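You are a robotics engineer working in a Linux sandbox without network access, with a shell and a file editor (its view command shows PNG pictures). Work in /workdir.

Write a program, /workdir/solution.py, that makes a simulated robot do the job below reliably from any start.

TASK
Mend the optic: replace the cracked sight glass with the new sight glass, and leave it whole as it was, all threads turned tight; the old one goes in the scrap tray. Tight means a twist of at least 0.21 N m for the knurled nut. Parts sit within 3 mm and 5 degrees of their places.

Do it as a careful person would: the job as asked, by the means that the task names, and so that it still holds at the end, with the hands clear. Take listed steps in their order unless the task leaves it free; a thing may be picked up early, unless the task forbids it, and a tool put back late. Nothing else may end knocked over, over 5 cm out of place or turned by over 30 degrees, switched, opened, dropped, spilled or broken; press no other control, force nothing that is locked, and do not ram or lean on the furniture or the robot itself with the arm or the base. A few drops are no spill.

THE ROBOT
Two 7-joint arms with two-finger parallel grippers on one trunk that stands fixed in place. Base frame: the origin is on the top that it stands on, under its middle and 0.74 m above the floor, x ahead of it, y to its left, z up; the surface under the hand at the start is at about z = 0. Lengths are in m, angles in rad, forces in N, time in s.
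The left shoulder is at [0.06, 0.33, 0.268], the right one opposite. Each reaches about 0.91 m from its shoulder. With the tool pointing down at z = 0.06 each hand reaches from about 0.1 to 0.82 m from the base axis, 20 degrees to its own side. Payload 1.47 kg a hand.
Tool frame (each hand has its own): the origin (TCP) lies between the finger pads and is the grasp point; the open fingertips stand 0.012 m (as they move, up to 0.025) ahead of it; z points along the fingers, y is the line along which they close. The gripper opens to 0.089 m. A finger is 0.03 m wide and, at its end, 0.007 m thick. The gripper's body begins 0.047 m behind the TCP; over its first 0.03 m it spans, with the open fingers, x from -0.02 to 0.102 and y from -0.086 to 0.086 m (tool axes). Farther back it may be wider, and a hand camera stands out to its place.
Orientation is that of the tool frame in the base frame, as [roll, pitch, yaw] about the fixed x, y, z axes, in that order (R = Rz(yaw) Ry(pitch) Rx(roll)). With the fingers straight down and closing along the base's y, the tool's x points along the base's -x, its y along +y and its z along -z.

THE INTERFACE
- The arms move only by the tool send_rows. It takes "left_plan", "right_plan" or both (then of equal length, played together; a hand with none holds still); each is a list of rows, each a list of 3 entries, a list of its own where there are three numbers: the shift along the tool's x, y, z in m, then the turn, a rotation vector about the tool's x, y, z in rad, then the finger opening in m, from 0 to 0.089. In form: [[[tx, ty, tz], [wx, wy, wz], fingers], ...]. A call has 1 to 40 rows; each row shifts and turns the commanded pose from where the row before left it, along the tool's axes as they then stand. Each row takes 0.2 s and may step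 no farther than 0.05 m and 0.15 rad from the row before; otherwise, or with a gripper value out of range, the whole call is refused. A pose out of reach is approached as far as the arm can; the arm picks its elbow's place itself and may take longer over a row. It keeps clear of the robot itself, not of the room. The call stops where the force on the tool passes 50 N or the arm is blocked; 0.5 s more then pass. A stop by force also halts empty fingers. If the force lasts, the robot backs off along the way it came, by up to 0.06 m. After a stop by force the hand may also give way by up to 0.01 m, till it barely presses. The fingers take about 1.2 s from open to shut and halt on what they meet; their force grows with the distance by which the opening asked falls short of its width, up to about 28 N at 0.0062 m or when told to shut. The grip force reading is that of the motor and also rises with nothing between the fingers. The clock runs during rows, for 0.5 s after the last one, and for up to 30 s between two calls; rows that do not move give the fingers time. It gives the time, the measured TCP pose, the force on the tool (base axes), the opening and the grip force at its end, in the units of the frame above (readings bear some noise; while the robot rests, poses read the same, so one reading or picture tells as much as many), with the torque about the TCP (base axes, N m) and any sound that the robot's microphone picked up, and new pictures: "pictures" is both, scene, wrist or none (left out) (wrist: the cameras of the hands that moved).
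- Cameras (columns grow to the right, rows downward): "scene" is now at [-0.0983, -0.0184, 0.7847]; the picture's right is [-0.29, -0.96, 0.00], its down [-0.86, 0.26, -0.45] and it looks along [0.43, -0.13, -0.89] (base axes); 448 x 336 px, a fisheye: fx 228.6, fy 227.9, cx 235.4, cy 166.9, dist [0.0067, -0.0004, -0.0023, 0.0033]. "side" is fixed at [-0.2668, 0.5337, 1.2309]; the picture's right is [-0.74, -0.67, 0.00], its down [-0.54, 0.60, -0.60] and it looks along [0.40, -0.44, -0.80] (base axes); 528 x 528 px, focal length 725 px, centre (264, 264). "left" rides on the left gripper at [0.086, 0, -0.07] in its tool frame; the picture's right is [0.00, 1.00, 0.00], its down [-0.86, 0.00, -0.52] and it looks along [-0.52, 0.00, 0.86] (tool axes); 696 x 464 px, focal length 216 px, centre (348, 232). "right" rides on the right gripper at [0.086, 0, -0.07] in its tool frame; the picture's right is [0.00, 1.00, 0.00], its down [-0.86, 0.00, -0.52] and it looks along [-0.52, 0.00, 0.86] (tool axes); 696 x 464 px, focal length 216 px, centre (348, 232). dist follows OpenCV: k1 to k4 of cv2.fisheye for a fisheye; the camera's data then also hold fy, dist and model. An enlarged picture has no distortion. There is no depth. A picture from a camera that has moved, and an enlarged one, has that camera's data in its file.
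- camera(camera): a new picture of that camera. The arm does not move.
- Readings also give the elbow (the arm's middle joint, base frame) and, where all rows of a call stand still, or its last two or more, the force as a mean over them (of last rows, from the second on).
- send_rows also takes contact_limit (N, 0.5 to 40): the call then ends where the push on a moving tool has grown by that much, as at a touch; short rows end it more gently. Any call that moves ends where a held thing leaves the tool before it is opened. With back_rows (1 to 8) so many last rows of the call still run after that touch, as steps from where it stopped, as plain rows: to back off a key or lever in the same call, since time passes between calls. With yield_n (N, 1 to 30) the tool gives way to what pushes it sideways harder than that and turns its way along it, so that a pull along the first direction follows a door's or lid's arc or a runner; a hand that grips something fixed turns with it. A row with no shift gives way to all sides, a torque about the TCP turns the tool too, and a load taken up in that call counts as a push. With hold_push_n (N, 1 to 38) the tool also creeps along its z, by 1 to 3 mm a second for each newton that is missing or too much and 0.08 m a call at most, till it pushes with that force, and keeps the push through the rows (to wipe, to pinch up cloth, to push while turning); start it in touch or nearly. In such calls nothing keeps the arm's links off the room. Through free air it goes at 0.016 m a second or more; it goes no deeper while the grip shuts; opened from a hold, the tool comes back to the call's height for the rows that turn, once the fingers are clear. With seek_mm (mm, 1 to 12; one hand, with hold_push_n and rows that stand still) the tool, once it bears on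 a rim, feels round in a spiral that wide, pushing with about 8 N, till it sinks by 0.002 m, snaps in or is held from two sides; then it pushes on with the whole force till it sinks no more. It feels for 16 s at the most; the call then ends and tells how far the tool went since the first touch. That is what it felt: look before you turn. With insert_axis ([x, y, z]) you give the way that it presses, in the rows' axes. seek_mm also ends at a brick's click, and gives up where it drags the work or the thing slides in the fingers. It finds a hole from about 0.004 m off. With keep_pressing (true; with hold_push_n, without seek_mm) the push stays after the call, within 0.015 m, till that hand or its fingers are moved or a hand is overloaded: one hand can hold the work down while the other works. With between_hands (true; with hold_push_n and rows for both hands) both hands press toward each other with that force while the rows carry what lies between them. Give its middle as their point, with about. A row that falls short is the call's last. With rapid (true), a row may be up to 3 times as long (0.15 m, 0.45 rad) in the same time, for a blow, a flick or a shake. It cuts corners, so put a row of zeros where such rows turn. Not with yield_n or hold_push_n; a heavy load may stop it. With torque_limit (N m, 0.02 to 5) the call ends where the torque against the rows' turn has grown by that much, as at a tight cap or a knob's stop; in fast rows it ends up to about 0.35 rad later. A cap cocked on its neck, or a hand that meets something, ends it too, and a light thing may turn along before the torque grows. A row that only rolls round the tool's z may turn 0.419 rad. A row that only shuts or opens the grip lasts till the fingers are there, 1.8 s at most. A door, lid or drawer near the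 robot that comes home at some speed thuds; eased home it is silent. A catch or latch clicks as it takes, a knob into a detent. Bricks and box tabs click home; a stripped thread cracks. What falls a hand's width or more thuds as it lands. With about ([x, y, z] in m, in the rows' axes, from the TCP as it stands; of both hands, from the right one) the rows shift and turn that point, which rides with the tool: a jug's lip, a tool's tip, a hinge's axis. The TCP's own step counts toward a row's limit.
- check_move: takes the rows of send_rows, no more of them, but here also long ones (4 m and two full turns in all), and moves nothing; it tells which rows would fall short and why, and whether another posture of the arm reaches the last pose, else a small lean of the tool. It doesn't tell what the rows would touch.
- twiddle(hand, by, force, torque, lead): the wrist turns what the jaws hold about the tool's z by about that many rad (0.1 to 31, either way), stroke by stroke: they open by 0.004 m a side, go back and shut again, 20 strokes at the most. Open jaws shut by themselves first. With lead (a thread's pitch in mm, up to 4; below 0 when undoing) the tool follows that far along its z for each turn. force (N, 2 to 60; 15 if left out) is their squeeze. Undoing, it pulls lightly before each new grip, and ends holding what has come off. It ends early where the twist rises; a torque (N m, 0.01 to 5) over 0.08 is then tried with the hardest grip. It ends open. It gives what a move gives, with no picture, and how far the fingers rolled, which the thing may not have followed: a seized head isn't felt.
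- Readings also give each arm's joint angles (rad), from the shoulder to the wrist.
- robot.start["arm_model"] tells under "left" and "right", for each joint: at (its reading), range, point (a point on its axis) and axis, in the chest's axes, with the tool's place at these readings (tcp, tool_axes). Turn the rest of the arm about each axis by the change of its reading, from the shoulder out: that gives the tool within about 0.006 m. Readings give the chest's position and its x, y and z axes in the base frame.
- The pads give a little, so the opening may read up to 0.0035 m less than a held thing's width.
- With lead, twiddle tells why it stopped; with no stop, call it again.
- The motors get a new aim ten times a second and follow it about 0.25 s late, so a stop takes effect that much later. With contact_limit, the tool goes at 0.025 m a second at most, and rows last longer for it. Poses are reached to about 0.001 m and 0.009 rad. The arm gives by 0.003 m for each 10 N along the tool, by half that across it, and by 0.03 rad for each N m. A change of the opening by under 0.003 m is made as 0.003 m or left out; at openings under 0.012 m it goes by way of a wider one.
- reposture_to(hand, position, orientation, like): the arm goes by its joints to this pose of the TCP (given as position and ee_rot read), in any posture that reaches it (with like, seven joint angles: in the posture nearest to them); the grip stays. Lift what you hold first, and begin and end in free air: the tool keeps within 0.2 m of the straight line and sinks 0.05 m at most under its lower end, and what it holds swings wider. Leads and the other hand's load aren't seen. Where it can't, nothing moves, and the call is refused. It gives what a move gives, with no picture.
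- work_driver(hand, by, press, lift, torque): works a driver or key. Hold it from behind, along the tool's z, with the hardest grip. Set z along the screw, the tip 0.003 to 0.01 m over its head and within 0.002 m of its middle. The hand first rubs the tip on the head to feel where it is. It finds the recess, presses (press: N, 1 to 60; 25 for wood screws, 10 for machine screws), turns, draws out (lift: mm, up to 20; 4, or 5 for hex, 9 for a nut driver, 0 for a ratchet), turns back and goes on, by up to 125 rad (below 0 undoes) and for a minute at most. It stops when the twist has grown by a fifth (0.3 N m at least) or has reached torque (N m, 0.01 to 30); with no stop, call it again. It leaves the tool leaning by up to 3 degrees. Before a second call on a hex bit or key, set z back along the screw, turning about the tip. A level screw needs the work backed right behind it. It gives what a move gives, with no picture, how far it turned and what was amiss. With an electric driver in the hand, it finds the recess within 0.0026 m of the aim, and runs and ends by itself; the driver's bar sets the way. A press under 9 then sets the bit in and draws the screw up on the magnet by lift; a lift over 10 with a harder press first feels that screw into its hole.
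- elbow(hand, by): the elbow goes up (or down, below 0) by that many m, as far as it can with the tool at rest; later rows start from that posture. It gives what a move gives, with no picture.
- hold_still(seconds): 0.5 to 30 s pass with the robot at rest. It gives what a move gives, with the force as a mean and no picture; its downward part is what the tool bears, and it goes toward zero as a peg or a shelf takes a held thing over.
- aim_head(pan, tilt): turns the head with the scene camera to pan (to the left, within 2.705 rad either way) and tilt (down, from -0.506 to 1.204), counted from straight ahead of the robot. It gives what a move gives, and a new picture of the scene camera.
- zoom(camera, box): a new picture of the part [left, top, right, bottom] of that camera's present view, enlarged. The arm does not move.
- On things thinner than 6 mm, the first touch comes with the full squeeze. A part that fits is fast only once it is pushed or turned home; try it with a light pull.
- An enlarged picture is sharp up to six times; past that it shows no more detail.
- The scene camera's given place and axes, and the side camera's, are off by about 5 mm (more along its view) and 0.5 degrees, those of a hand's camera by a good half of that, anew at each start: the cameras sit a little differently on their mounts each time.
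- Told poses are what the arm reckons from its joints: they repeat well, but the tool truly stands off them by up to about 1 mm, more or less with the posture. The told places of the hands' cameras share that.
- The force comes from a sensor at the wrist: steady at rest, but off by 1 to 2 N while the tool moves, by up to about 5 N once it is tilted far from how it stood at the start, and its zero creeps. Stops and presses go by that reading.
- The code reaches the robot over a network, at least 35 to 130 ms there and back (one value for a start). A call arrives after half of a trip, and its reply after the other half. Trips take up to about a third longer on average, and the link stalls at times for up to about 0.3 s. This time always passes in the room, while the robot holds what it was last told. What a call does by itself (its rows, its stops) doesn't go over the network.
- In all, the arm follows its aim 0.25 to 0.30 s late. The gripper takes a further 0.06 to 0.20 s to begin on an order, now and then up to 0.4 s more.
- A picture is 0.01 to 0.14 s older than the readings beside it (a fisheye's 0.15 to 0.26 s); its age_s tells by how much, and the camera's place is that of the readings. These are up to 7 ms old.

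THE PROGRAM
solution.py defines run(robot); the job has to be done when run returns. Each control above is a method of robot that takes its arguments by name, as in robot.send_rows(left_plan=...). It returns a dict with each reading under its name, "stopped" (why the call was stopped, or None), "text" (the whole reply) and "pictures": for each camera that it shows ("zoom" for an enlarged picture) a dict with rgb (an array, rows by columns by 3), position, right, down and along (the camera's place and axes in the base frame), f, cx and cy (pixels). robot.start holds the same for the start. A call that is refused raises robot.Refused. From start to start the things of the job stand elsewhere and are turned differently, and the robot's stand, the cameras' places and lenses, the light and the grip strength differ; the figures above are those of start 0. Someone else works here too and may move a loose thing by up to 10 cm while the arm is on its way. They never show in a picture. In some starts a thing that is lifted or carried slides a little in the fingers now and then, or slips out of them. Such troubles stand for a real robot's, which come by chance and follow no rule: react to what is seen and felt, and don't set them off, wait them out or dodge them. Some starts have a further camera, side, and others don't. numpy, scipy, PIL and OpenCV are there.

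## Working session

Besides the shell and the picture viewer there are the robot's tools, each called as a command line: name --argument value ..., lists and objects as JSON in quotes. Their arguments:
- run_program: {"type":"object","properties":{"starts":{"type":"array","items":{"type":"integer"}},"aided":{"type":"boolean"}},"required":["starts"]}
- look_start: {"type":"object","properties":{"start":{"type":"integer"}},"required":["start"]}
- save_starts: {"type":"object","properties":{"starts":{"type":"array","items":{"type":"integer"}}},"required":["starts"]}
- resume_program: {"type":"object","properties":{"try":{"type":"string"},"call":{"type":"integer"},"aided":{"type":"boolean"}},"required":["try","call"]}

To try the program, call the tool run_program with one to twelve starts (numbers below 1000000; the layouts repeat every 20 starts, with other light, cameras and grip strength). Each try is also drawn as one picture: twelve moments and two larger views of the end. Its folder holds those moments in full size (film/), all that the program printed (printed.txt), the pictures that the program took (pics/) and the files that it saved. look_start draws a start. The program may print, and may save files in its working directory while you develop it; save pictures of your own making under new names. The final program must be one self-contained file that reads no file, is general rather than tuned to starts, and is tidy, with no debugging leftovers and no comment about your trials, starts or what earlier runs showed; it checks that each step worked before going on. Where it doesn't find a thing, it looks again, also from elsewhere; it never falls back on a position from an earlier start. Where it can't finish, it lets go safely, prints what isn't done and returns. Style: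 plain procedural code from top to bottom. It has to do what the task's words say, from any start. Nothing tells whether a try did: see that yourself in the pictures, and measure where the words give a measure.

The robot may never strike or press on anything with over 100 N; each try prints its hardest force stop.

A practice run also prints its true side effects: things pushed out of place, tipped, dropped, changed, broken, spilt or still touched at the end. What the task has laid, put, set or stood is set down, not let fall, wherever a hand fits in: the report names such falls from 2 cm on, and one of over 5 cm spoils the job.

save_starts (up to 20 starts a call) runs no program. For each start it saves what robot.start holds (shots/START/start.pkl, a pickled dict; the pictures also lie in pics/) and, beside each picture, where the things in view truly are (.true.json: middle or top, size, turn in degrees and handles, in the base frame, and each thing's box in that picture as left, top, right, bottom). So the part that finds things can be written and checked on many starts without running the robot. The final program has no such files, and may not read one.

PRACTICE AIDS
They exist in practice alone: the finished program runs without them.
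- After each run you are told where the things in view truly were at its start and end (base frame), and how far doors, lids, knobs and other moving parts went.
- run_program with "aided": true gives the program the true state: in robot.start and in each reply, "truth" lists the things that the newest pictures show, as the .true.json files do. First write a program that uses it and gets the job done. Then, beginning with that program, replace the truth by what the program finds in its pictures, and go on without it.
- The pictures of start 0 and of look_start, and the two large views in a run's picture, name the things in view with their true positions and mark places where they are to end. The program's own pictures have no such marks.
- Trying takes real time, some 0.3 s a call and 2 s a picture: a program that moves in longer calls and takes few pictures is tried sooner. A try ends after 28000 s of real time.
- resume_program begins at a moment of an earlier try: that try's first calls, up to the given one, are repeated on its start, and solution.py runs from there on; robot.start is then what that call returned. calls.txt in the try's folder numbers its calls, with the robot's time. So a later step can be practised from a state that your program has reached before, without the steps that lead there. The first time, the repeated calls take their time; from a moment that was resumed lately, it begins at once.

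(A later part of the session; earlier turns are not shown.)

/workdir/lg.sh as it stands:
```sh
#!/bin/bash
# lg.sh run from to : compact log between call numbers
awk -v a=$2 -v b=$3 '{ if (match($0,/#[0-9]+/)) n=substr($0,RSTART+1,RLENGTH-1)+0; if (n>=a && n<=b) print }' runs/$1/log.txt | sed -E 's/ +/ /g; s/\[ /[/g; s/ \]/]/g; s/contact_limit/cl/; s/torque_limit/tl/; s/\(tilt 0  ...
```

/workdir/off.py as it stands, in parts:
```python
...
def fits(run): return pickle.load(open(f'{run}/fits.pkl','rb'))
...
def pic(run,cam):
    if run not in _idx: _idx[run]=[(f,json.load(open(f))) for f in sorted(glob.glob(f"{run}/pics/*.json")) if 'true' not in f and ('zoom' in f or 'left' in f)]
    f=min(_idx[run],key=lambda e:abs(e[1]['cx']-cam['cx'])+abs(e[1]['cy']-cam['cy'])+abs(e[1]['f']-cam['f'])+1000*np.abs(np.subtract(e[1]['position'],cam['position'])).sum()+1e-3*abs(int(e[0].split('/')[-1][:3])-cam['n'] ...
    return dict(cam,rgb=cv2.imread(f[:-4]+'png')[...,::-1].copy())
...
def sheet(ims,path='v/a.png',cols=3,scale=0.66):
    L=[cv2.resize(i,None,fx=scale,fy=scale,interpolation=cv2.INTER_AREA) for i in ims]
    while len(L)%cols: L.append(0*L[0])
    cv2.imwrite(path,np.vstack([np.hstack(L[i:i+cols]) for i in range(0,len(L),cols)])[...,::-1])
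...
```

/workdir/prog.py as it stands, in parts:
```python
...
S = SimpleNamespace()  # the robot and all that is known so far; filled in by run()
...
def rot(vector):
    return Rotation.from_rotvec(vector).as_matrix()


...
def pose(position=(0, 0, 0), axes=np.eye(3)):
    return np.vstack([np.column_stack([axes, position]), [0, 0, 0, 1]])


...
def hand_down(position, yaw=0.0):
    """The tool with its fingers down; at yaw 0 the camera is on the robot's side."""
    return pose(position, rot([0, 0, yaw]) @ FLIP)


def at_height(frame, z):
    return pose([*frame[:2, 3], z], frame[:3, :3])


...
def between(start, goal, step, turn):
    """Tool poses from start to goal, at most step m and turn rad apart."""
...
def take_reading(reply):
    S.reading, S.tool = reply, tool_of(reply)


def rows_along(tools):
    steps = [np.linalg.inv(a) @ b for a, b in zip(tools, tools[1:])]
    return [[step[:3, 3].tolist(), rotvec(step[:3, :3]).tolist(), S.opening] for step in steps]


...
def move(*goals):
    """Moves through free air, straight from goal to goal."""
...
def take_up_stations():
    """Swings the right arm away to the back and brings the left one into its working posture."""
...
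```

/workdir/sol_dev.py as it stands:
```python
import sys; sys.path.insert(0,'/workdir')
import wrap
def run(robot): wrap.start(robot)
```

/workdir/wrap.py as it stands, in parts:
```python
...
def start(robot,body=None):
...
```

```bash
cd /workdir && for r in runs/021_*; do echo $r; grep -B1 -A4 -m1 "nut_follows" $r/log.txt | grep -v ">>" | sed -E 's/ +/ /g' | cut -c1-150; grep -m1 -A1 "close_on nut" $r/log.txt | tail -1 | sed -E 's/ +/ /g' | cut -c1-150;  grep -m1 -B2 "close_on nut" $r/log.txt | head -1 | sed -E 's/ +/ /g' | cut -c1-150; done
```

```text
runs/021_start69
 #48 t=65 send9 p=[ 203.9 168.9 168.6] yaw=2.90 lean=[ 0. -0.3] F=[-0.1, -3.0, 0.1] Tz=-0.02 w=29.3 g=28.0 e=-156 
 #49 t=66 send3 p=[ 203.9 168.9 168.6] yaw=2.90 lean=[ 0.1 -0.2] F=[1.7, -5.1, -5.0] Tz=0.0 w=29.3 g=27.4 e=-156 
 #50 t=67 send2 p=[ 203.9 168.8 168.6] yaw=2.90 lean=[ 0.1 -0.2] F=[0.2, -2.9, 0.1] Tz=0.03 w=29.3 g=27.9 e=-155 
 #51 t=68 send1 p=[ 203.7 169.9 168.2] yaw=2.90 lean=[ 0. 0.1] F=[-0.2, -0.1, 0.1] Tz=0.01 w=42.6 g=0.1 e=-155 
 #47 t=62 send1 p=[ 203.4 169.3 167.5] yaw=-0.66 lean=[ 0.1 0. ] F=[-1.9, -2.1, 0.5] Tz=0.01 w=29.6 g=28.0 e=57 
 fit#45 nut at=[ 204.1 169.5 140.4] yaw=0.0 lean=[ 0. 0.] d=[-0.4 -0.6 0. ] sup=[ 97 99 90] err=[-0.9 -0.5 -0.6] (tilt 0 yaw -90.0) 
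runs/021_start71
 #50 t=68 send9 p=[ 204.7 170. 167.6] yaw=2.91 lean=[-0.5 0.1] F=[-6.4, 4.6, 2.0] Tz=-0.03 w=29.2 g=27.5 e=-114 
 #51 t=69 send3 p=[ 204.7 170.1 167.6] yaw=2.91 lean=[-0.5 0.2] F=[-3.2, 0.2, -4.0] Tz=-0.02 w=29.2 g=27.7 e=-114 
 #52 t=70 send2 p=[ 204.7 170.1 167.6] yaw=2.91 lean=[-0.4 0.1] F=[-4.8, 2.2, 0.7] Tz=-0.01 w=29.2 g=27.6 e=-114 
 #53 t=72 send1 p=[ 204.7 170.1 167.6] yaw=2.91 lean=[-0.4 0.1] F=[0.1, 0.3, 0.2] Tz=0.0 w=42.4 g=0.1 e=-114 
 #49 t=66 send1 p=[ 205.5 169.2 167.4] yaw=-0.70 lean=[ 0.1 0.3] F=[-0.2, 0.1, 0.4] Tz=0.0 w=29.6 g=27.7 e=97 
 fit#47 nut at=[ 205.3 169.3 140.2] yaw=0.0 lean=[ 0. 0.] d=[-0.8 -1.1 0.1] sup=[ 94 97 88] err=[ 0.3 -0.7 -0.8] (tilt 0 yaw -90.0) 
runs/021_start80
 #46 t=60 send9 p=[ 304.6 70.4 168.3] yaw=2.90 lean=[-0.1 -0. ] F=[-2.5, -0.1, 1.0] Tz=-0.03 w=29.1 g=28.1 e=-49 
 #47 t=62 send3 p=[ 304.6 70.4 168.3] yaw=2.90 lean=[-0.2 0. ] F=[-1.0, -2.5, -6.1] Tz=0.03 w=29.1 g=27.7 e=-48 
 #48 t=63 send2 p=[ 304.6 70.4 168.3] yaw=2.90 lean=[-0.2 -0. ] F=[-3.9, 0.3, 0.6] Tz=0.03 w=29.1 g=28.1 e=-48 
 #49 t=64 send1 p=[ 305.3 70. 168.6] yaw=2.90 lean=[-0.2 -0. ] F=[0.1, 0.0, -0.2] Tz=0.0 w=42.2 g=0.0 e=-48 
 #45 t=58 send1 p=[ 305.5 70. 167.8] yaw=-0.55 lean=[-0.3 -0.1] F=[0.0, 0.0, 0.2] Tz=-0.02 w=30.1 g=27.8 e=-2 
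 fit#43 nut at=[ 305.1 69.7 140.8] yaw=0.0 lean=[ 0. 0.] d=[-0.3 -0.3 0.4] sup=[ 97 99 90] err=[ 0.1 -0.3 -0.2] (tilt 0 yaw -90.0) 
runs/021_start81
 #47 t=57 send9 p=[ 254.3 119.8 168.3] yaw=2.90 lean=[-0.3 -0. ] F=[-3.5, -1.3, 0.1] Tz=-0.03 w=29.9 g=27.9 e=-59 
 #48 t=58 send3 p=[ 254.3 119.8 168.3] yaw=2.90 lean=[-0.3 -0. ] F=[-2.3, -3.3, -5.3] Tz=-0.03 w=29.9 g=28.1 e=-59 
 #49 t=59 send2 p=[ 254.3 119.8 168.2] yaw=2.90 lean=[-0.3 0.1] F=[-4.2, -1.0, 0.0] Tz=-0.03 w=29.9 g=27.6 e=-59 
 #50 t=61 send1 p=[ 254.3 119.7 168.2] yaw=2.91 lean=[-0.3 0.1] F=[-0.1, 0.0, 0.0] Tz=0.0 w=42.0 g=0.0 e=-59 
 #46 t=54 send1 p=[ 255.8 119.5 167.8] yaw=-0.70 lean=[-0.1 -0.3] F=[-1.5, -1.7, 0.5] Tz=-0.02 w=29.6 g=28.2 e=67 
 fit#44 nut at=[ 255.9 120.2 140.8] yaw=0.0 lean=[ 0. 0.] d=[-0.5 0.1 0.5] sup=[ 96 97 93] err=[ 0.9 0.2 -0.2] (tilt 0 yaw -90.0) 
runs/021_start82
 #49 t=70 send8 p=[ 255.3 219.9 168.1] yaw=2.90 lean=[-0. -0.] F=[0.2, 4.0, -0.1] Tz=-0.03 w=29.3 g=27.7 e=-144 
 #50 t=71 send3 p=[ 255.3 219.9 168.2] yaw=2.90 lean=[-0. -0.1] F=[3.7, 2.2, -7.4] Tz=-0.03 w=29.3 g=27.8 e=-144 
 #51 t=72 send2 p=[ 255.3 219.9 168.1] yaw=2.91 lean=[-0. -0.1] F=[0.9, 4.4, -0.1] Tz=-0.01 w=29.3 g=28.1 e=-144 
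 #52 t=74 send1 p=[ 255.3 219.9 168.1] yaw=2.91 lean=[-0. -0.1] F=[-0.3, 0.1, -0.1] Tz=0.0 w=42.3 g=0.1 e=-144 
 #48 t=67 send1 p=[ 255.6 219.4 167.7] yaw=-0.36 lean=[ 0.1 0. ] F=[-0.3, 0.8, -0.1] Tz=0.0 w=29.6 g=27.9 e=44 
 fit#46 nut at=[ 255.8 219.6 140.7] yaw=0.0 lean=[ 0. 0.] d=[-0.2 0.1 0.1] sup=[ 96 96 88] err=[ 0.8 -0.4 -0.3] (tilt 0 yaw -90.0) 
runs/021_start83
 #49 t=67 send8 p=[ 304.8 220.7 167.3] yaw=2.90 lean=[-0. -0.1] F=[0.1, 3.8, 0.2] Tz=-0.02 w=29.3 g=27.4 e=-98 
 #50 t=68 send3 p=[ 304.8 220.7 167.3] yaw=2.90 lean=[-0. -0.2] F=[3.3, 2.9, -6.5] Tz=-0.01 w=29.3 g=27.4 e=-98 
 #51 t=70 send2 p=[ 304.9 220.7 167.3] yaw=2.90 lean=[-0. -0.2] F=[-0.1, 4.4, 0.4] Tz=-0.02 w=29.3 g=27.9 e=-98 
 #52 t=71 send1 p=[ 304.9 220.7 167.3] yaw=2.90 lean=[-0.1 -0.3] F=[0.3, -0.2, 0.2] Tz=0.0 w=42.4 g=0.2 e=-98 
 #48 t=65 send1 p=[ 304.9 220.1 166.9] yaw=-0.26 lean=[ 0.1 -0.1] F=[0.5, 0.6, 0.4] Tz=0.0 w=28.9 g=27.5 e=34 
 fit#46 nut at=[ 305. 219.7 140.6] yaw=0.0 lean=[ 0. 0.] d=[-0.4 -0.2 0. ] sup=[ 100 97 94] err=[ 0. -0.3 -0.4] (tilt 0 yaw -90.0) 
runs/021_start84
 #50 t=69 send8 p=[ 304.9 219.9 168.7] yaw=2.90 lean=[-0.1 -0.1] F=[-3.7, 0.8, 2.2] Tz=-0.02 w=29.3 g=27.9 e=-79 
 #51 t=70 send3 p=[ 304.9 219.9 168.7] yaw=2.90 lean=[-0.1 -0.1] F=[-2.1, 0.3, -7.2] Tz=0.03 w=29.3 g=28.1 e=-79 
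 #52 t=71 send2 p=[ 304.9 219.9 168.7] yaw=2.90 lean=[-0. -0.1] F=[-6.3, 2.2, 0.3] Tz=0.02 w=29.3 g=27.3 e=-78 
 #53 t=73 send1 p=[ 305. 219.8 168.8] yaw=2.90 lean=[-0.1 0. ] F=[-0.3, 0.2, 0.4] Tz=0.01 w=42.4 g=0.1 e=-79 
 #49 t=67 send1 p=[ 306.3 219.9 168.4] yaw=-0.32 lean=[ 0.2 -0.3] F=[-0.9, -1.9, 0.5] Tz=0.01 w=29.3 g=28.5 e=58 
 fit#47 nut at=[ 305.2 220.3 140.9] yaw=0.0 lean=[ 0. 0.] d=[-0.1 -0.3 -0.1] sup=[ 97 100 89] err=[ 0.2 0.3 -0.1] (tilt 0 yaw -90.0) 
runs/021_start85
 #49 t=61 send9 p=[ 204.6 120.1 168. ] yaw=2.90 lean=[-0. -0.1] F=[0.2, 0.0, 0.4] Tz=-0.01 w=28.7 g=28.2 e=-57 
 #50 t=62 send3 p=[ 204.6 120.1 168. ] yaw=2.90 lean=[-0. -0.1] F=[2.5, -3.5, -6.9] Tz=0.03 w=28.7 g=28.5 e=-57 
 #51 t=63 send2 p=[ 204.6 120.1 168. ] yaw=2.90 lean=[-0. -0.1] F=[0.2, -0.1, -0.1] Tz=0.03 w=28.7 g=28.3 e=-57 
 #52 t=64 send1 p=[ 204.6 120.1 168. ] yaw=2.90 lean=[-0. -0.1] F=[0.1, -0.1, -0.1] Tz=0.0 w=42.3 g=0.0 e=-57 
 #48 t=58 send1 p=[ 205.5 119.3 167.5] yaw=-0.70 lean=[ 0. -0.1] F=[-1.5, -1.4, 0.4] Tz=0.01 w=29.6 g=27.3 e=111 
 fit#46 nut at=[ 205.2 119.8 140.5] yaw=0.0 lean=[ 0. 0.] d=[-0.5 -0.4 -0. ] sup=[ 99 97 96] err=[ 0.2 -0.2 -0.5] (tilt 0 yaw -90.0) 
runs/021_start86
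 #48 t=61 send9 p=[ 303.2 170.6 167.6] yaw=2.90 lean=[-0.9 0.1] F=[-8.6, 6.5, 3.6] Tz=-0.02 w=29.2 g=27.7 e=-40 
 #49 t=63 send3 p=[ 303.2 170.6 167.6] yaw=2.90 lean=[-0.9 0. ] F=[-5.2, 4.7, -3.2] Tz=-0.01 w=29.2 g=28.0 e=-40 
 #50 t=64 send2 p=[ 303.2 170.6 167.6] yaw=2.90 lean=[-0.9 0. ] F=[-9.5, 3.9, 3.4] Tz=0.0 w=29.2 g=28.3 e=-40 
 #51 t=65 send1 p=[ 303.2 170.7 167.5] yaw=2.90 lean=[-0.9 -0.1] F=[0.2, 0.6, 0.0] Tz=0.0 w=42.3 g=0.1 e=-39 
 #47 t=59 send1 p=[ 306.5 169.3 167.1] yaw=-0.52 lean=[-0.1 0.1] F=[1.5, 3.2, 0.6] Tz=0.0 w=29.9 g=28.1 e=74 
 fit#45 nut at=[ 306.6 169.2 140.4] yaw=0.0 lean=[ 0. 0.] d=[-0.4 -0.3 0.3] sup=[ 94 97 90] err=[ 1.6 -0.8 -0.6] (tilt 0 yaw -90.0) 
runs/021_start89
 #49 t=71 send9 p=[ 204.8 170. 168.1] yaw=2.90 lean=[ 0. 0.] F=[0.4, -1.3, -2.7] Tz=0.03 w=29.3 g=27.9 e=-116 
 #50 t=73 send3 p=[ 204.8 170.1 168.1] yaw=2.90 lean=[ 0. 0.] F=[2.7, -4.5, -10.2] Tz=-0.03 w=29.3 g=27.9 e=-115 
 #51 t=74 send2 p=[ 204.8 170. 168.1] yaw=2.90 lean=[ 0. 0.] F=[0.2, -1.1, -3.3] Tz=-0.03 w=29.3 g=27.8 e=-115 
 #52 t=76 send1 p=[ 204.9 169.8 168.4] yaw=2.90 lean=[ 0.4 0.3] F=[-0.5, 0.4, 0.1] Tz=0.0 w=41.5 g=0.0 e=-116 
 #48 t=68 send1 p=[ 205.1 169.8 167.2] yaw=-0.70 lean=[ 0.1 0.2] F=[0.1, 0.2, 0.4] Tz=-0.01 w=29.5 g=28.0 e=98 
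 fit#46 nut at=[ 205. 169.3 140.7] yaw=0.0 lean=[ 0. 0.] d=[-0.2 -0.5 -0. ] sup=[ 99 96 88] err=[-0. -0.7 -0.3] (tilt 0 yaw -90.0) 
runs/021_start91
 #50 t=70 send9 p=[ 205.3 170.3 168. ] yaw=2.91 lean=[-0.2 0.1] F=[-3.0, 0.7, -0.2] Tz=-0.05 w=29.2 g=27.5 e=-103 
 #51 t=71 send3 p=[ 205.3 170.3 168. ] yaw=2.91 lean=[-0.3 -0. ] F=[-1.3, -2.5, -8.2] Tz=0.01 w=29.2 g=28.0 e=-101 
 #52 t=72 send2 p=[ 205.4 170.3 168. ] yaw=2.90 lean=[-0.3 0. ] F=[-3.8, 0.9, -0.1] Tz=0.0 w=29.2 g=27.8 e=-101 
 #53 t=74 send1 p=[ 205.4 170.3 168. ] yaw=2.91 lean=[-0.2 0. ] F=[0.1, 0.0, -0.3] Tz=-0.02 w=41.6 g=0.2 e=-101 
 #49 t=68 send1 p=[ 205.7 170.1 167.5] yaw=-0.70 lean=[ 0. -0.1] F=[-1.8, -2.6, 0.1] Tz=-0.01 w=29.6 g=28.3 e=115 
 fit#47 nut at=[ 205.8 170.2 140.7] yaw=0.0 lean=[ 0. 0.] d=[-0.4 -0.2 0.3] sup=[ 96 97 90] err=[ 0.8 0.2 -0.3] (tilt 0 yaw -90.0) 
runs/021_start93
 #48 t=63 send9 p=[ 254.3 70.2 167. ] yaw=2.90 lean=[-0.2 0. ] F=[-1.7, 1.7, -0.3] Tz=-0.04 w=29.1 g=27.6 e=-56 
 #49 t=64 send3 p=[ 254.4 70.1 167.1] yaw=2.90 lean=[-0.3 0. ] F=[-2.4, -0.3, -10.0] Tz=-0.01 w=29.1 g=28.3 e=-56 
 #50 t=65 send2 p=[ 254.4 70.1 167.1] yaw=2.90 lean=[-0.3 0.2] F=[-5.4, 3.1, -0.3] Tz=-0.02 w=29.1 g=27.6 e=-56 
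 #51 t=67 send1 p=[ 254.5 70. 167.3] yaw=2.90 lean=[-0.2 0. ] F=[0.1, -0.2, 0.0] Tz=-0.01 w=41.5 g=0.1 e=-57 
 #47 t=60 send1 p=[ 255.2 69.6 166.7] yaw=-0.70 lean=[ 0.1 -0.1] F=[1.4, 0.8, -0.2] Tz=-0.02 w=29.5 g=27.5 e=20 
 fit#45 nut at=[ 255.6 69.9 140.5] yaw=0.0 lean=[ 0. 0.] d=[-0.2 -0.4 -0.3] sup=[ 99 97 93] err=[ 0.6 -0.1 -0.5] (tilt 0 yaw -90.0) 
```

```bash
cd /workdir && ./lg.sh 021_start86 1 40 220
```

```text
 #1 t=2 send0 p=[357.6 293.3 442.3] yaw=-0.00 F=[0.1, 0.0, 0.1] Tz=-0.01 w=88.8 e=167 
 #2 t=5 repo0 p=[357.6 293.3 442.2] yaw=-0.00 F=[0.0, 0.0, 0.0] Tz=0.0 w=88.8 e=167 
 joints [1.281, -0.754, -0.609, 1.866, -0.426, 1.901, -2.478] [-1.211, -0.082, -0.136, 1.489, -0.007, 1.737, -2.192]
 #3 t=8 repo0 p=[357.6 293.3 442.2] yaw=-0.00 F=[0.1, 0.2, 0.0] Tz=0.0 w=88.8 e=167 
 joints [1.281, -0.754, -0.609, 1.866, -0.426, 1.899, -2.478] [-2.213, -0.075, -0.178, 1.48, -0.012, 1.738, -2.185]
 #4 t=10 repo0 p=[330.1 150.2 419.8] yaw=-0.00 F=[0.2, 0.4, 0.1] Tz=-0.01 w=88.8 e=14 
 joints [0.709, -0.464, -0.084, 1.929, -0.038, 1.677, -2.512] [-2.213, -0.073, -0.178, 1.477, -0.01, 1.738, -2.185]
> survey
 #5 t=11 send5 p=[269.4 99.7 400.1] yaw=-0.00 F=[0.2, 0.3, 0.0] Tz=0.0 w=88.8 e=-10 
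>> spot_leaflet 
 = spot_leaflet at=[454. 195. 0.] yaw=9.0 lean=[0. 0.]
 truth ([0.545, 0.217, 0.133], -81.0)
>> spot_tray 
 = spot_tray at=[210. 5. 0.] yaw=8.7 lean=[0. 0.]
 truth ([0.206, 0.013, 0.015], -172.0)
>> spot_optic 
 peaks [((0.305, 0.162), 0.43)] max 0.4300986
 fit#7 nut at=[308.4 164.8 139.1] yaw=0.0 d=[3.4 2.8 -1.9] sup=[92 100 92] err=[3.4 -5.2 -1.9]  
 = spot_optic at=[305. 162. 0.] yaw=0.0 lean=[0. 0.]
 truth None
> calibrate
 #8 t=16 send6 p=[335.6 202.4 279.7] yaw=-0.00 F=[0.0, 0.0, -0.2] Tz=0.0 w=88.8 e=39 
 #10 t=18 send4 p=[285.1 121.5 280.1] yaw=0.00 F=[0.4, 0.5, -0.3] Tz=-0.01 w=88.8 e=2 
 #12 t=21 send12 p=[304.5 161.9 280.2] yaw=1.50 F=[0.2, 0.4, -0.5] Tz=-0.01 w=88.8 e=-42 
 #14 t=24 send12 p=[305.1 162.9 280.] yaw=3.00 F=[-0.1, 0.5, -0.2] Tz=-0.01 w=88.8 e=-108 
 #15 t=25 elbo0 p=[304.7 163.2 279.9] yaw=3.00 F=[0.4, 0.6, -0.3] Tz=-0.01 w=88.8 e=-19 ['left hand out of reach, approached as far as the arm can: row 1']
 #17 t=27 send4 p=[303.5 162.8 175.4] yaw=3.00 F=[0.1, 0.5, -0.3] Tz=0.0 w=88.8 e=-19 
 #19 t=30 send12 p=[304.4 161.9 174.8] yaw=1.49 F=[0.3, 0.5, -0.1] Tz=-0.01 w=88.8 e=32 
 #21 t=33 send12 p=[304.6 162. 175.2] yaw=0.00 F=[0.3, 0.1, -0.5] Tz=0.01 w=88.8 e=81 
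 #22 t=34 elbo0 p=[304.7 162. 175.] yaw=0.00 F=[0.2, 0.2, -0.2] Tz=0.0 w=88.8 e=55 ['left hand out of reach, approached as far as the arm can: row 1']
 fit#23 nut at=[305.8 169.7 141.] yaw=0.0 d=[0.8 7.7 0.] sup=[93 94 81] err=[0.8 -0.3 -0.]  ('lens', array([3. , -0.6, -2.9, 2.4, 5. , 3.]))
 fit#23 nut at=[305.8 169.7 141.] yaw=0.0 d=[-0. 0. 0.] sup=[93 94 81] err=[0.8 -0.3 -0.]  ('lens', array([3. , -0.6, -2.9, 2.4, 5. , 3.]))
 fit#23 nut at=[305.8 169.7 141.] yaw=0.0 d=[-0. -0. 0.] sup=[93 94 81] err=[0.8 -0.3 -0.]  ('lens', array([3. , -0.6, -2.9, 2.4, 5. , 3.]))
> search new glass
 #24 t=38 send8 p=[305.6 161.2 400.7] yaw=0.00 F=[0.2, 0.4, -0.5] Tz=0.0 w=88.8 e=55 
 #25 t=40 send4 p=[269.5 99.5 400.] yaw=0.00 F=[0.5, 0.5, -0.3] Tz=-0.01 w=88.8 e=24 
 #26 t=41 send2 p=[271. 100.5 399.9] yaw=0.00 F=[0.1, 0.5, 0.1] Tz=-0.01 w=88.8 e=25 
 peaks [((0.364, 0.023), 0.64), ((0.399, 0.573), 0.47), ((0.071, 0.009), 0.34)] max 0.635319
 fit#31 new glass at=[365.5 21.6 0.] yaw=0.0 d=[1.5 -1.4 0.] sup=[71 38 74 92] err=[0.5 -0.4 0.]  
> transfer nut put_aside
>> pick nut
>>> reach_for nut
 #32 t=44 send1 p=[270.7 100.4 399.7] yaw=-0.00 F=[0.3, 0.8, -0.1] Tz=-0.01 w=49.9 e=25 
>>>> best_grasp nut
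>>>>> best_of 0.05 
 = best_of at=[305.8 169.7 168.] yaw=0.0 lean=[0. 0.]
 = best_grasp at=[305.8 169.7 168.] yaw=0.0 lean=[0. 0.]
 #34 t=46 send4 p=[305.4 169.7 399.5] yaw=-0.00 F=[0.1, 0.4, -0.2] Tz=0.0 w=49.9 e=58 
 #35 t=48 send7 p=[306.4 169.3 218.9] yaw=-0.00 F=[0.8, 0.5, -0.1] Tz=-0.01 w=49.9 e=61 
 fit#36 nut at=[306.1 169.7 140.3] yaw=0.0 d=[0.4 0. -0.7] sup=[90 100 94] err=[1.1 -0.3 -0.7]  
 #37 t=49 send2 p=[305.4 169.8 218.] yaw=-0.00 F=[0.3, 0.4, -0.1] Tz=0.0 w=49.9 e=61 
 fit#38 nut at=[306. 169.7 140.4] yaw=0.0 d=[-0.1 -0. 0.1] sup=[93 100 94] err=[1. -0.3 -0.6]  
 #39 t=52 send13 {'cl': 5} p=[305.8 170.7 168.1] yaw=-0.00 F=[0.2, 0.5, 0.1] Tz=0.0 w=49.9 e=56 
 fit#40 nut at=[307. 169.6 140.1] yaw=0.0 d=[1. -0.2 -0.3] sup=[90 97 90] err=[2. -0.4 -0.9]  
```

```bash
cd /workdir && for s in 89 93 81; do n=$(grep -m1 -B3 "MISHAP" runs/021_start$s/log.txt | grep -o '#[0-9]*' | tail -1 | tr -d '#'); echo "== $s $n"; ./lg.sh 021_start$s $((n-7)) $((n+6)) 200; done
```

```text
== 89 334
 #327 t=455 send13 {'cl': 5} p=[190.8 -110.5 26.5] yaw=-0.00 F=[-0.7, 0.1, 0.2] Tz=0.0 w=49.9 e=35 
 fit#328 nut at=[190.8 -110.5 0.] yaw=193.8 d=[0.3 0.1 0.] sup=[99 99 89] err=[-0.2 0.5 -0.]  
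 #329 t=456 send2 p=[190.8 -110.6 27.4] yaw=-0.00 F=[-0.5, 0.0, 0.0] Tz=0.0 w=49.9 e=36 
>>> close_on nut
 #330 t=457 send1 p=[190.7 -110.5 27.3] yaw=0.01 F=[-0.9, 0.1, 0.0] Tz=0.0 w=29.3 g=28.1 e=35 
>>> lift_off
 #331 t=459 send4 {'cl': 15} p=[190.8 -110.7 41.6] yaw=0.01 F=[-0.7, 0.2, -1.0] Tz=-0.01 w=29.3 g=28.0 e=32 
>> screw_on_nut
>>> lower_onto_optic 0.006
>>>> best_goal 
>>>>> best_of 0.05 
 = best_of at=[205.2 169.8 174.] yaw=275.8 lean=[-0.4 0.4]
 = best_goal at=[205.2 169.8 146.7] yaw=193.5 lean=[0. -0.]
 #333 t=461 send6 p=[190.1 -110.3 194.4] yaw=0.01 F=[-0.9, 0.1, -0.2] Tz=-0.01 w=26.0 g=1.3 e=1 ['heard: thud']
 #334 t=462 send10 p=[190.7 -103.6 194.] yaw=0.01 F=[-0.9, 0.2, 0.0] Tz=0.0 w=18.0 e=-2 STOP stopped in row 1 (left hand): the held thing left the tool; the commanded pose is now the measured one 
!!! MISHAP in lower_onto_optic the nut slipped out of the fingers
>> withdraw nut
 #335 t=463 send1 p=[190.8 -103.5 194.1] yaw=0.01 F=[-0.7, 0.0, 0.0] Tz=0.0 w=49.9 e=-2 
 #336 t=465 send4 {'cl': 15} p=[190.8 -104. 209.9] yaw=0.01 F=[-0.4, -0.6, 0.1] Tz=0.0 w=49.9 e=-4 
>> find nut
 #337 t=466 send2 p=[191. -103.7 220.2] yaw=0.01 F=[-1.0, -0.2, -0.3] Tz=-0.01 w=49.9 e=-5 
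 #338 t=468 send9 p=[204.2 170.5 218.9] yaw=0.00 F=[-0.6, -0.4, -0.2] Tz=0.0 w=49.9 e=-18 
 #339 t=470 send2 p=[204.5 169.4 221.3] yaw=-0.01 F=[-0.9, -0.2, 0.0] Tz=0.0 w=49.9 e=-17 
 fit#340 nut at=[203.3 170.3 143.9] yaw=0.0 d=[-1.9 0.5 -1.1] sup=[8 29 38] err=[24.3 88.3 147.9] (tilt 93 yaw 33.0) 
>>> search nut
== 93 152
 #145 t=197 send2 p=[255.5 69.8 173.3] yaw=-0.48 F=[-0.4, -0.4, 0.0] Tz=0.0 w=42.5 e=14 
>>>>> close_on nut
 #146 t=199 send1 p=[255.4 69.5 173.4] yaw=-0.48 F=[-1.5, -2.1, 0.3] Tz=-0.01 w=30.1 g=27.4 e=14 
 #147 t=201 send9 p=[254.7 70. 173.9] yaw=2.90 F=[-3.3, 0.2, -0.1] Tz=-0.01 w=30.1 g=27.7 e=-65 
>>>> nut_follows
 #148 t=202 send3 p=[255.6 69.5 176.9] yaw=2.90 F=[-0.5, -0.2, -0.4] Tz=-0.01 w=30.1 g=27.6 e=-65 
>>> lift_off
 #149 t=204 send5 {'cl': 15} p=[255.8 69.6 194.] yaw=2.90 F=[-0.7, 0.0, -0.6] Tz=-0.01 w=30.1 g=27.6 e=-67 
>> put_aside
>>> free_spot nut
 = free_spot [300. -50. 0.]
>>> best_goal 
>>>> best_of 0.05 
 = best_of at=[300. -49.5 27.] yaw=77.1 lean=[-0.1 -0.1]
 = best_goal at=[300. -50. 0.] yaw=193.9 lean=[0. -0.]
>>> set_down 
 #152 t=206 send22 p=[272.4 24.8 193.9] yaw=1.80 F=[-0.2, 0.0, 0.1] Tz=0.0 w=18.3 e=-30 STOP stopped in row 9 (left hand): the held thing left the tool; the commanded pose is now the measured one ['he
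!!! MISHAP in set_down the nut slipped out of the fingers
>> withdraw nut
 #153 t=208 send1 p=[272.5 24.7 193.9] yaw=1.80 F=[-0.4, 0.1, 0.0] Tz=0.0 w=50.5 e=-30 
 TRUTH moved knurled nut [0.325, 0.008, 0.019] -> [0.394, -0.14, 0.014] yaw 176.0 -138.0 tilt 98
 #154 t=210 send5 {'cl': 15} p=[272.2 24.8 210.] yaw=1.80 F=[-0.8, -0.3, -0.1] Tz=-0.01 w=50.5 e=-32 
 TRUTH moved knurled nut [0.394, -0.14, 0.014] -> [0.351, -0.175, 0.014] yaw -138.0 21.0 tilt 98
>> find nut
 #155 t=211 send2 p=[272.3 24.7 235.] yaw=1.80 F=[-0.7, -0.2, -0.3] Tz=-0.01 w=50.5 e=-35 
 #156 t=214 send14 p=[255.2 70.4 235.1] yaw=-0.00 F=[-0.4, 0.2, -0.1] Tz=-0.01 w=50.5 e=-1 
 #157 t=215 send2 p=[254.4 70.4 220.3] yaw=0.00 F=[-0.5, -0.2, 0.2] Tz=0.0 w=50.5 e=-2 
 fit#158 nut at=[256.4 62.1 158.] yaw=0.0 d=[0.6 -8.2 13.] sup=[0 22 25] err=[-94.6 237.1 163.] (tilt 98 yaw 21.0) 
>>> search nut
== 81 177
 #170 t=214 send1 p=[255.1 120.1 150.3] yaw=0.01 F=[0.1, -0.5, 0.0] Tz=0.0 w=42.0 g=27.4 e=-19 
>>> lift_off
 #171 t=216 send11 {'cl': 15} p=[255.2 119.9 193.6] yaw=0.01 F=[0.3, -0.1, -0.4] Tz=0.0 w=42.0 g=27.8 e=-20 
>> put_aside
>>> free_spot head
 = free_spot [170. -10. 0.]
>>> best_goal 
>>>> best_of 0.062 
 = best_of at=[169.8 -10. 27.] yaw=-71.4 lean=[-0.3 0.2]
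 = best_goal at=[170. -10. 0.] yaw=-0.2 lean=[0. 0.]
>>> set_down 
 #174 t=218 send6 p=[169.7 -9.7 193.7] yaw=-0.00 F=[0.1, 0.1, -0.3] Tz=0.0 w=42.0 g=28.4 e=-42 
 #175 t=220 send5 p=[169.6 -9.9 67.2] yaw=-0.00 F=[-0.2, 0.4, -0.4] Tz=0.01 w=42.0 g=27.7 e=-9 
 fit#176 head at=[169.7 -9.6 40.4] yaw=0.1 d=[-0.4 0.4 0.1] sup=[79 100 96] err=[-0.4 0.4 0.4]  
 #177 t=221 send2 p=[171. -10.5 61.6] yaw=-0.00 F=[0.1, 0.1, 0.4] Tz=0.01 w=29.9 e=-6 STOP stopped in row 2 (left hand): the held thing left the tool; the commanded pose is now the measured one 
!!! MISHAP in set_down the head slipped out of the fingers
>> withdraw head
 #178 t=222 send1 p=[171. -10.5 61.6] yaw=-0.00 F=[-0.1, 0.2, 0.2] Tz=0.01 w=62.1 e=-6 
 #179 t=230 send38 {'cl': 15} p=[170.8 -11.1 209.8] yaw=-0.00 F=[0.3, -0.3, 0.0] Tz=0.0 w=62.1 e=-43 
>> find head
 #180 t=231 send2 p=[170.8 -10.9 220.5] yaw=-0.00 F=[0.3, -0.1, 0.0] Tz=0.0 w=62.1 e=-44 
 #181 t=233 send6 p=[255.8 119.9 219.1] yaw=-0.00 F=[0.3, 0.2, 0.5] Tz=0.0 w=62.1 e=-15 
 #182 t=234 send2 p=[255.4 119.8 220.3] yaw=-0.00 F=[0.1, 0.3, 0.3] Tz=0.0 w=62.1 e=-15 
 fit#183 head at=[260.8 120.2 122.3] yaw=-0.2 d=[5.4 0. -4.7] sup=[0 0 86] err=[89.8 130.2 122.3]  
>>> search head
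```

```bash
cd /workdir && ls runs/021_start89/pics | sed -n '1,400p' | tail -75 | head -40; ./lg.sh 021_start89 340 372 200 | head -60
```

```text
506_zoom.png
509_zoom.json
509_zoom.png
510_zoom.json
510_zoom.png
511_zoom.json
511_zoom.png
512_zoom.json
512_zoom.png
513_zoom.json
513_zoom.png
514_zoom.json
514_zoom.png
515_zoom.json
515_zoom.png
520_zoom.json
520_zoom.png
524_zoom.json
524_zoom.png
525_zoom.json
525_zoom.png
526_zoom.json
526_zoom.png
527_zoom.json
527_zoom.png
528_zoom.json
528_zoom.png
531_zoom.json
531_zoom.png
532_zoom.json
532_zoom.png
533_zoom.json
533_zoom.png
534_zoom.json
534_zoom.png
535_zoom.json
535_zoom.png
536_zoom.json
536_zoom.png
537_zoom.json
 fit#340 nut at=[203.3 170.3 143.9] yaw=0.0 d=[-1.9 0.5 -1.1] sup=[8 29 38] err=[24.3 88.3 147.9] (tilt 93 yaw 33.0) 
>>> search nut
 #341 t=472 send7 p=[205.1 168.9 400.2] yaw=-0.01 F=[-0.8, 0.0, -0.1] Tz=0.0 w=49.9 e=-19 
 #342 t=473 send4 p=[270.3 100.2 398.7] yaw=0.00 F=[-0.7, -0.1, 0.1] Tz=0.0 w=49.9 e=-12 
 #343 t=474 send2 p=[270.1 100.3 400.9] yaw=-0.00 F=[-0.7, -0.2, 0.0] Tz=0.0 w=49.9 e=-12 
 peaks [((0.174, 0.09), 0.77), ((0.531, -0.448), 0.26)] max 0.7729914
 fit#348 nut at=[178.5 83.3 0.] yaw=193.8 d=[4.5 -6.7 0.] sup=[25 19 50] err=[-0.6 1.3 4.] (tilt 93 yaw 33.0) 
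 fit#349 nut at=[519.3 -434.3 0.] yaw=193.8 d=[-11.7 13.7 0.] sup=[0 35 12] err=[340.3 -516.3 4.] (tilt 93 yaw 33.0) 
 #350 t=478 send9 p=[290.5 -150.2 399.1] yaw=0.00 F=[-0.7, 0.0, -0.2] Tz=0.0 w=49.9 e=14 
 #351 t=479 send2 p=[289.2 -149.5 400.] yaw=-0.01 F=[-0.8, -0.2, 0.0] Tz=0.0 w=49.9 e=14 
 peaks [((0.174, 0.08), 0.62), ((0.172, -0.492), 0.59), ((0.192, -0.477), 0.57)] max 0.61601514
 fit#356 nut at=[180.2 77.8 0.] yaw=193.8 d=[6.2 -2.2 0.] sup=[14 29 29] err=[1.1 -4.1 4.] (tilt 93 yaw 33.0) 
 fit#357 nut at=[178.2 -501.9 0.] yaw=193.8 d=[6.2 -9.9 0.] sup=[0 18 17] err=[-0.9 -583.9 4.] (tilt 93 yaw 33.0) 
 fit#358 nut at=[189.2 -480. 0.] yaw=193.8 d=[-2.8 -3. 0.] sup=[10 0 18] err=[10.1 -562. 4.] (tilt 93 yaw 33.0) 
 #359 t=484 send14 p=[299.1 281.1 399.5] yaw=0.00 F=[-0.8, -0.3, -0.2] Tz=0.0 w=49.9 e=75 
 #360 t=485 send2 p=[300.6 279.1 400.5] yaw=0.00 F=[-1.1, -0.2, -0.2] Tz=-0.01 w=49.9 e=74 
 peaks [((0.176, 0.094), 0.78)] max 0.78232294
 fit#365 nut at=[178.7 90.9 0.] yaw=193.8 d=[2.7 -3.1 0.] sup=[22 15 29] err=[-0.3 8.9 4.] (tilt 93 yaw 33.0) 
 #366 t=489 send8 p=[378.6 48.9 400.3] yaw=-0.01 F=[-0.6, -0.2, -0.1] Tz=0.0 w=49.9 e=0 
 #367 t=490 send2 p=[380.3 50.5 400.2] yaw=0.00 F=[-0.7, -0.1, 0.0] Tz=0.0 w=49.9 e=0 
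 peaks [((0.178, 0.089), 0.76)] max 0.7556964
 fit#372 nut at=[177.9 92.6 0.] yaw=193.8 d=[-0.1 3.6 0.] sup=[35 0 40] err=[-1.1 10.7 4.] (tilt 93 yaw 33.0) 
```

```bash
cd /workdir; ls runs/021_start89/pics | grep png | awk -F_ '$1>355 && $1<375' | tr '\n' ' '; ls runs/021_start93/pics | grep png | awk -F_ '$1>160 && $1<200' | tr '\n' ' '; ./lg.sh 021_start93 158 200 200 | grep -E "fit|peaks" | head -20; cat off.py
```

```text
359_zoom.png 365_zoom.png 367_zoom.png 369_zoom.png 161_zoom.png 171_zoom.png 187_zoom.png 190_zoom.png 191_zoom.png 192_zoom.png 193_zoom.png 194_zoom.png 196_zoom.png 197_zoom.png 198_zoom.png 199_zoom.png  fit#158 nut at=[256.4 62.1 158.] yaw=0.0 d=[0.6 -8.2 13.] sup=[0 22 25] err=[-94.6 237.1 163.] (tilt 98 yaw 21.0) 
 peaks [((0.341, -0.158), 0.83)] max 0.830426
 fit#165 nut at=[343.8 -162.8 0.] yaw=0.0 d=[2.8 -4.8 0.] sup=[35 24 46] err=[-7.2 12.2 5.] (tilt 98 yaw 21.0) 
 peaks [((0.342, -0.167), 0.79)] max 0.7890324
 fit#171 nut at=[340.1 -175.4 0.] yaw=0.0 d=[-1.9 -8.4 0.] sup=[1 31 39] err=[-10.9 -0.4 5.] (tilt 98 yaw 21.0) 
 peaks [((0.342, -0.148), 0.77)] max 0.76503795
 fit#178 nut at=[343.4 -154.6 0.] yaw=0.0 d=[1.4 -6.6 0.] sup=[72 0 53] err=[-7.6 20.4 5.] (tilt 98 yaw 21.0) 
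 peaks [((0.346, -0.16), 0.82)] max 0.8192988
 fit#185 nut at=[346.7 -164.2 0.] yaw=0.0 d=[0.7 -4.2 0.] sup=[36 15 46] err=[-4.3 10.8 5.] (tilt 98 yaw 21.0) 
 peaks [((0.34, -0.163), 0.81)] max 0.8141298
 fit#191 nut at=[351.3 -176.2 0.] yaw=0.0 d=[11.3 -13.2 0.] sup=[11 40 53] err=[0.3 -1.2 5.] (tilt 98 yaw 21.0) 
 fit#196 nut at=[255.5 78.7 156.] yaw=0.0 d=[-0.4 8.4 11.] sup=[0 22 24] err=[-95.5 253.7 161.] (tilt 98 yaw 21.0) 
 peaks [((0.341, -0.158), 0.83)] max 0.8301546
# offline helpers
import json,glob,pickle,cv2,numpy as np,prog as P
np.set_printoptions(precision=1,suppress=True,linewidth=250,sign=' ')
S=P.S
def fits(run): return pickle.load(open(f'{run}/fits.pkl','rb'))
_idx={}
def pic(run,cam):
    if run not in _idx: _idx[run]=[(f,json.load(open(f))) for f in sorted(glob.glob(f"{run}/pics/*.json")) if 'true' not in f and ('zoom' in f or 'left' in f)]
    f=min(_idx[run],key=lambda e:abs(e[1]['cx']-cam['cx'])+abs(e[1]['cy']-cam['cy'])+abs(e[1]['f']-cam['f'])+1000*np.abs(np.subtract(e[1]['position'],cam['position'])).sum()+1e-3*abs(int(e[0].split('/')[-1][:3])-cam['n']))[0]
    return dict(cam,rgb=cv2.imread(f[:-4]+'png')[...,::-1].copy())
def setup(F):
    S.white=F['white']; S.lens=F['lens']; S.where=dict(F['where']); S.held=F['held']; S.tool=F['tool']
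def draw(p,name,frame,col=(0,255,0),im=None):
    im=p['rgb'].copy() if im is None else im
    for m in P.PARTS[name].marks:
        uv=P.project(p,P.apply(frame,m[0])); mix,_=P.trace(uv)
        for q in mix@uv: cv2.circle(im,(int(round(q[0])),int(round(q[1]))),1,col,-1)
    return im
def sheet(ims,path='v/a.png',cols=3,scale=0.66):
    L=[cv2.resize(i,None,fx=scale,fy=scale,interpolation=cv2.INTER_AREA) for i in ims]
    while len(L)%cols: L.append(0*L[0])
    cv2.imwrite(path,np.vstack([np.hstack(L[i:i+cols]) for i in range(0,len(L),cols)])[...,::-1])
def show(run,ns,path='v/a.png',cols=3,scale=0.66):
    ims=[]
    for F in fits(run):
        if F['n'][-1] in ns and len(F['n'])==1:
            setup(F); im=draw(pic(run,F['cams'][0]),F['name'],F['out'][0]); cv2.putText(im,str(F['n'][0]),(5,25),0,0.9,(255,255,0),2); ims.append(im)
    sheet(ims,path,cols,scale)
if __name__=='__main__':
    import sys
    show(sys.argv[1],[int(a) for a in sys.argv[2:]])
```

```bash
cd /workdir && python3 - <<'E'
import off,cv2
ims=[]
for run,ns in(('runs/021_start89',(348,356,365,372)),('runs/021_start93',(165,171,178,185,191))):
    for F in off.fits(run):
        if F['n'][-1] in ns:
            p=off.pic(run,F['cams'][0]); ims.append(p['rgb'])
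off.sheet(ims,'v/a.png',3,0.6)
E
```

```text
(no output)
```

View /workdir/v/a.png

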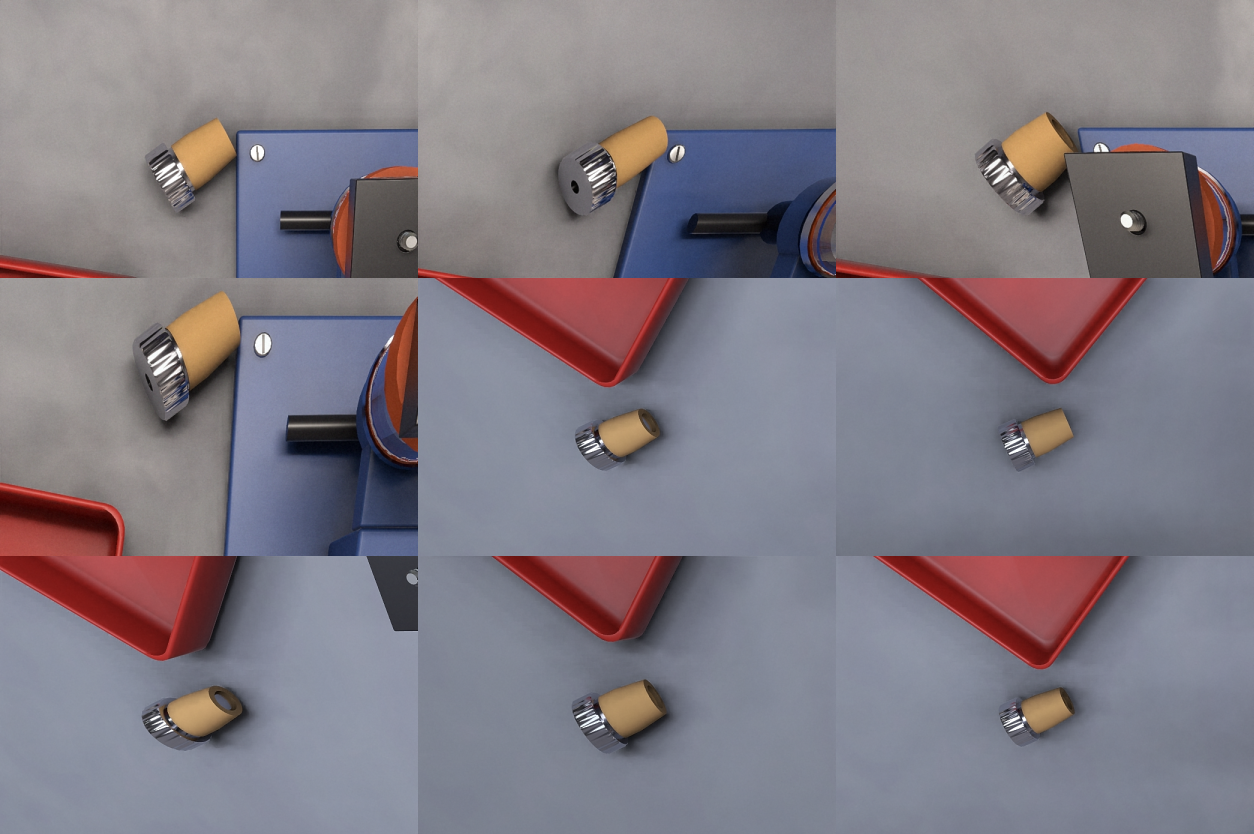

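```bash
cd /workdir && python3 - <<'E'
import off,cv2
ims=[]
run='runs/021_start81'
L=[F for F in off.fits(run) if F['name'] in('head','seal')]
print([(F['n'][-1],F['name'],F['held']) for F in L])
for F in L:
    if F['n'][-1] in (168,176,195,199):
        p=off.pic(run,F['cams'][0]); ims.append(p['rgb'])
E
./lg.sh 021_start81 183 200 200 | grep -E "fit|peaks|TRUTH" | head; grep -n "lift_off" -A1 runs/021_start80/log.txt | grep "#" | cut -c1-100
```

```text
[(164, 'head', None), (166, 'head', None), (168, 'head', None), (176, 'head', 'head'), (183, 'head', None), (191, 'head', None), (192, 'head', None), (193, 'head', None), (200, 'head', None), (201, 'head', None), (202, 'head', None), (209, 'head', None), (214, 'head', None), (216, 'head', None), (218, 'head', None), (227, 'head', 'head'), (237, 'seal', None), (239, 'seal', None), (241, 'seal', None), (249, 'seal', 'seal'), (310, 'seal', None), (312, 'seal', None), (314, 'seal', None), (322, 'seal', 'seal'), (324, 'seal', 'seal'), (330, 'seal', None), (336, 'head', None), (338, 'head', None), (340, 'head', None), (347, 'head', 'head'), (349, 'head', 'head'), (352, 'head', None)]
 fit#183 head at=[260.8 120.2 122.3] yaw=-0.2 d=[5.4 0. -4.7] sup=[0 0 86] err=[89.8 130.2 122.3]  
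 peaks [((0.347, 0.551), 0.65), ((0.322, 0.551), 0.53), ((0.372, 0.55), 0.49)] max 0.6524146
 fit#191 head at=[336.7 541.3 0.] yaw=-7.1 d=[-10.3 -9.7 0.] sup=[24 1 38] err=[165.7 551.3 0.]  
 fit#192 head at=[314.9 544.1 0.] yaw=-7.4 d=[-7.1 -6.9 0.] sup=[26 7 35] err=[143.9 554.1 0.]  
 fit#193 head at=[367.7 546.7 0.] yaw=5.8 d=[-4.3 -3.3 0.] sup=[1 4 100] err=[196.7 556.7 0.]  
 peaks [((0.137, -0.444), 0.34), ((0.579, -0.338), 0.33), ((0.144, -0.468), 0.32)] max 0.33593875
 fit#200 head at=[136.9 -444. 0.] yaw=0.2 d=[-0.1 -0. 0.] sup=[0 0 0] err=[-34.1 -434. 0.]  
200-  #147 t=204 send5 {'contact_limit': 15} p=[ 305.3   69.9  194.4] yaw=2.90 lean=[ 0.  -0.3] F=[0
238-  #170 t=236 send12 {'contact_limit': 15} p=[ 304.8   70.5  194.1] yaw=0.00 lean=[ 0.4 -0.2] F=[
275-  #192 t=264 send15 {'contact_limit': 15} p=[ 304.4   70.5  192.8] yaw=0.00 lean=[ 0.  -0.4] F=[
313-  #215 t=297 send23 {'contact_limit': 15} p=[ 304.5   70.6  203.9] yaw=-0.00 lean=[-0.1 -0.4] F=
368-  #243 t=329 send4 {'contact_limit': 15} p=[255.1 -89.2  50.6] yaw=0.39 lean=[ 0.2  0.4] F=[0.6,
408-  #267 t=362 send4 {'contact_limit': 15} p=[ 321.   219.4   41. ] yaw=0.00 lean=[ 0.  -0.3] F=[0
455-  #298 t=407 send4 {'contact_limit': 15} p=[351.  -60.7  41.8] yaw=-0.00 lean=[-0.1  0.3] F=[0.9
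490-  #320 t=435 send4 {'contact_limit': 15} p=[ 181.1   70.1   41.7] yaw=-0.00 lean=[ 0.1 -0. ] F=[
```

```bash
cd /workdir && cp solution.py sol_dev.py && cat > solution.py <<'E'
import sys; sys.path.insert(0,'/workdir')
import wrap, numpy as np, pickle
P=wrap.P; S=P.S
def body(robot):
    S.robot, S.white, S.lens, S.mounts = robot, None, np.zeros(6), []
    S.where, S.home, S.handled, S.held, S.grip, S.opening = {"robot": P.pose()}, {}, set(), None, None, 0.089
    P.take_reading(robot.start); P.take_up_stations()
    P.move(P.hand_down([0.3,0.05,0.25]))
    out={}
    for lean in (1.05,0.75,-0.6):
        for x,y in ((0.15,0.0),(0.15,-0.15),(0.28,0.05),(0.28,-0.1),(0.28,-0.25),(0.4,0.25),(0.4,0.05),(0.4,-0.12)):
            row=''
            for yaw in np.arange(-1,6)*np.pi/4:
                g=P.hand_down([x,y,0.03],yaw)@P.pose(axes=P.rot([0,lean,0]))
                tools=[S.tool]
                for c in (P.at_height(g,0.25),g): tools+=P.between(tools[-1],c,0.2,1.0)[1:]
                t=robot.check_move(left_plan=P.rows_along(tools))['text']
                row+='+' if 'every row is in reach' in t else '.'
                out[lean,x,y,round(yaw,2)]=t
            print(lean,x,y,row)
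    pickle.dump(out,open('probe.pkl','wb'))
def run(robot): wrap.start(robot,body)
E
```

```text
(no output)
```

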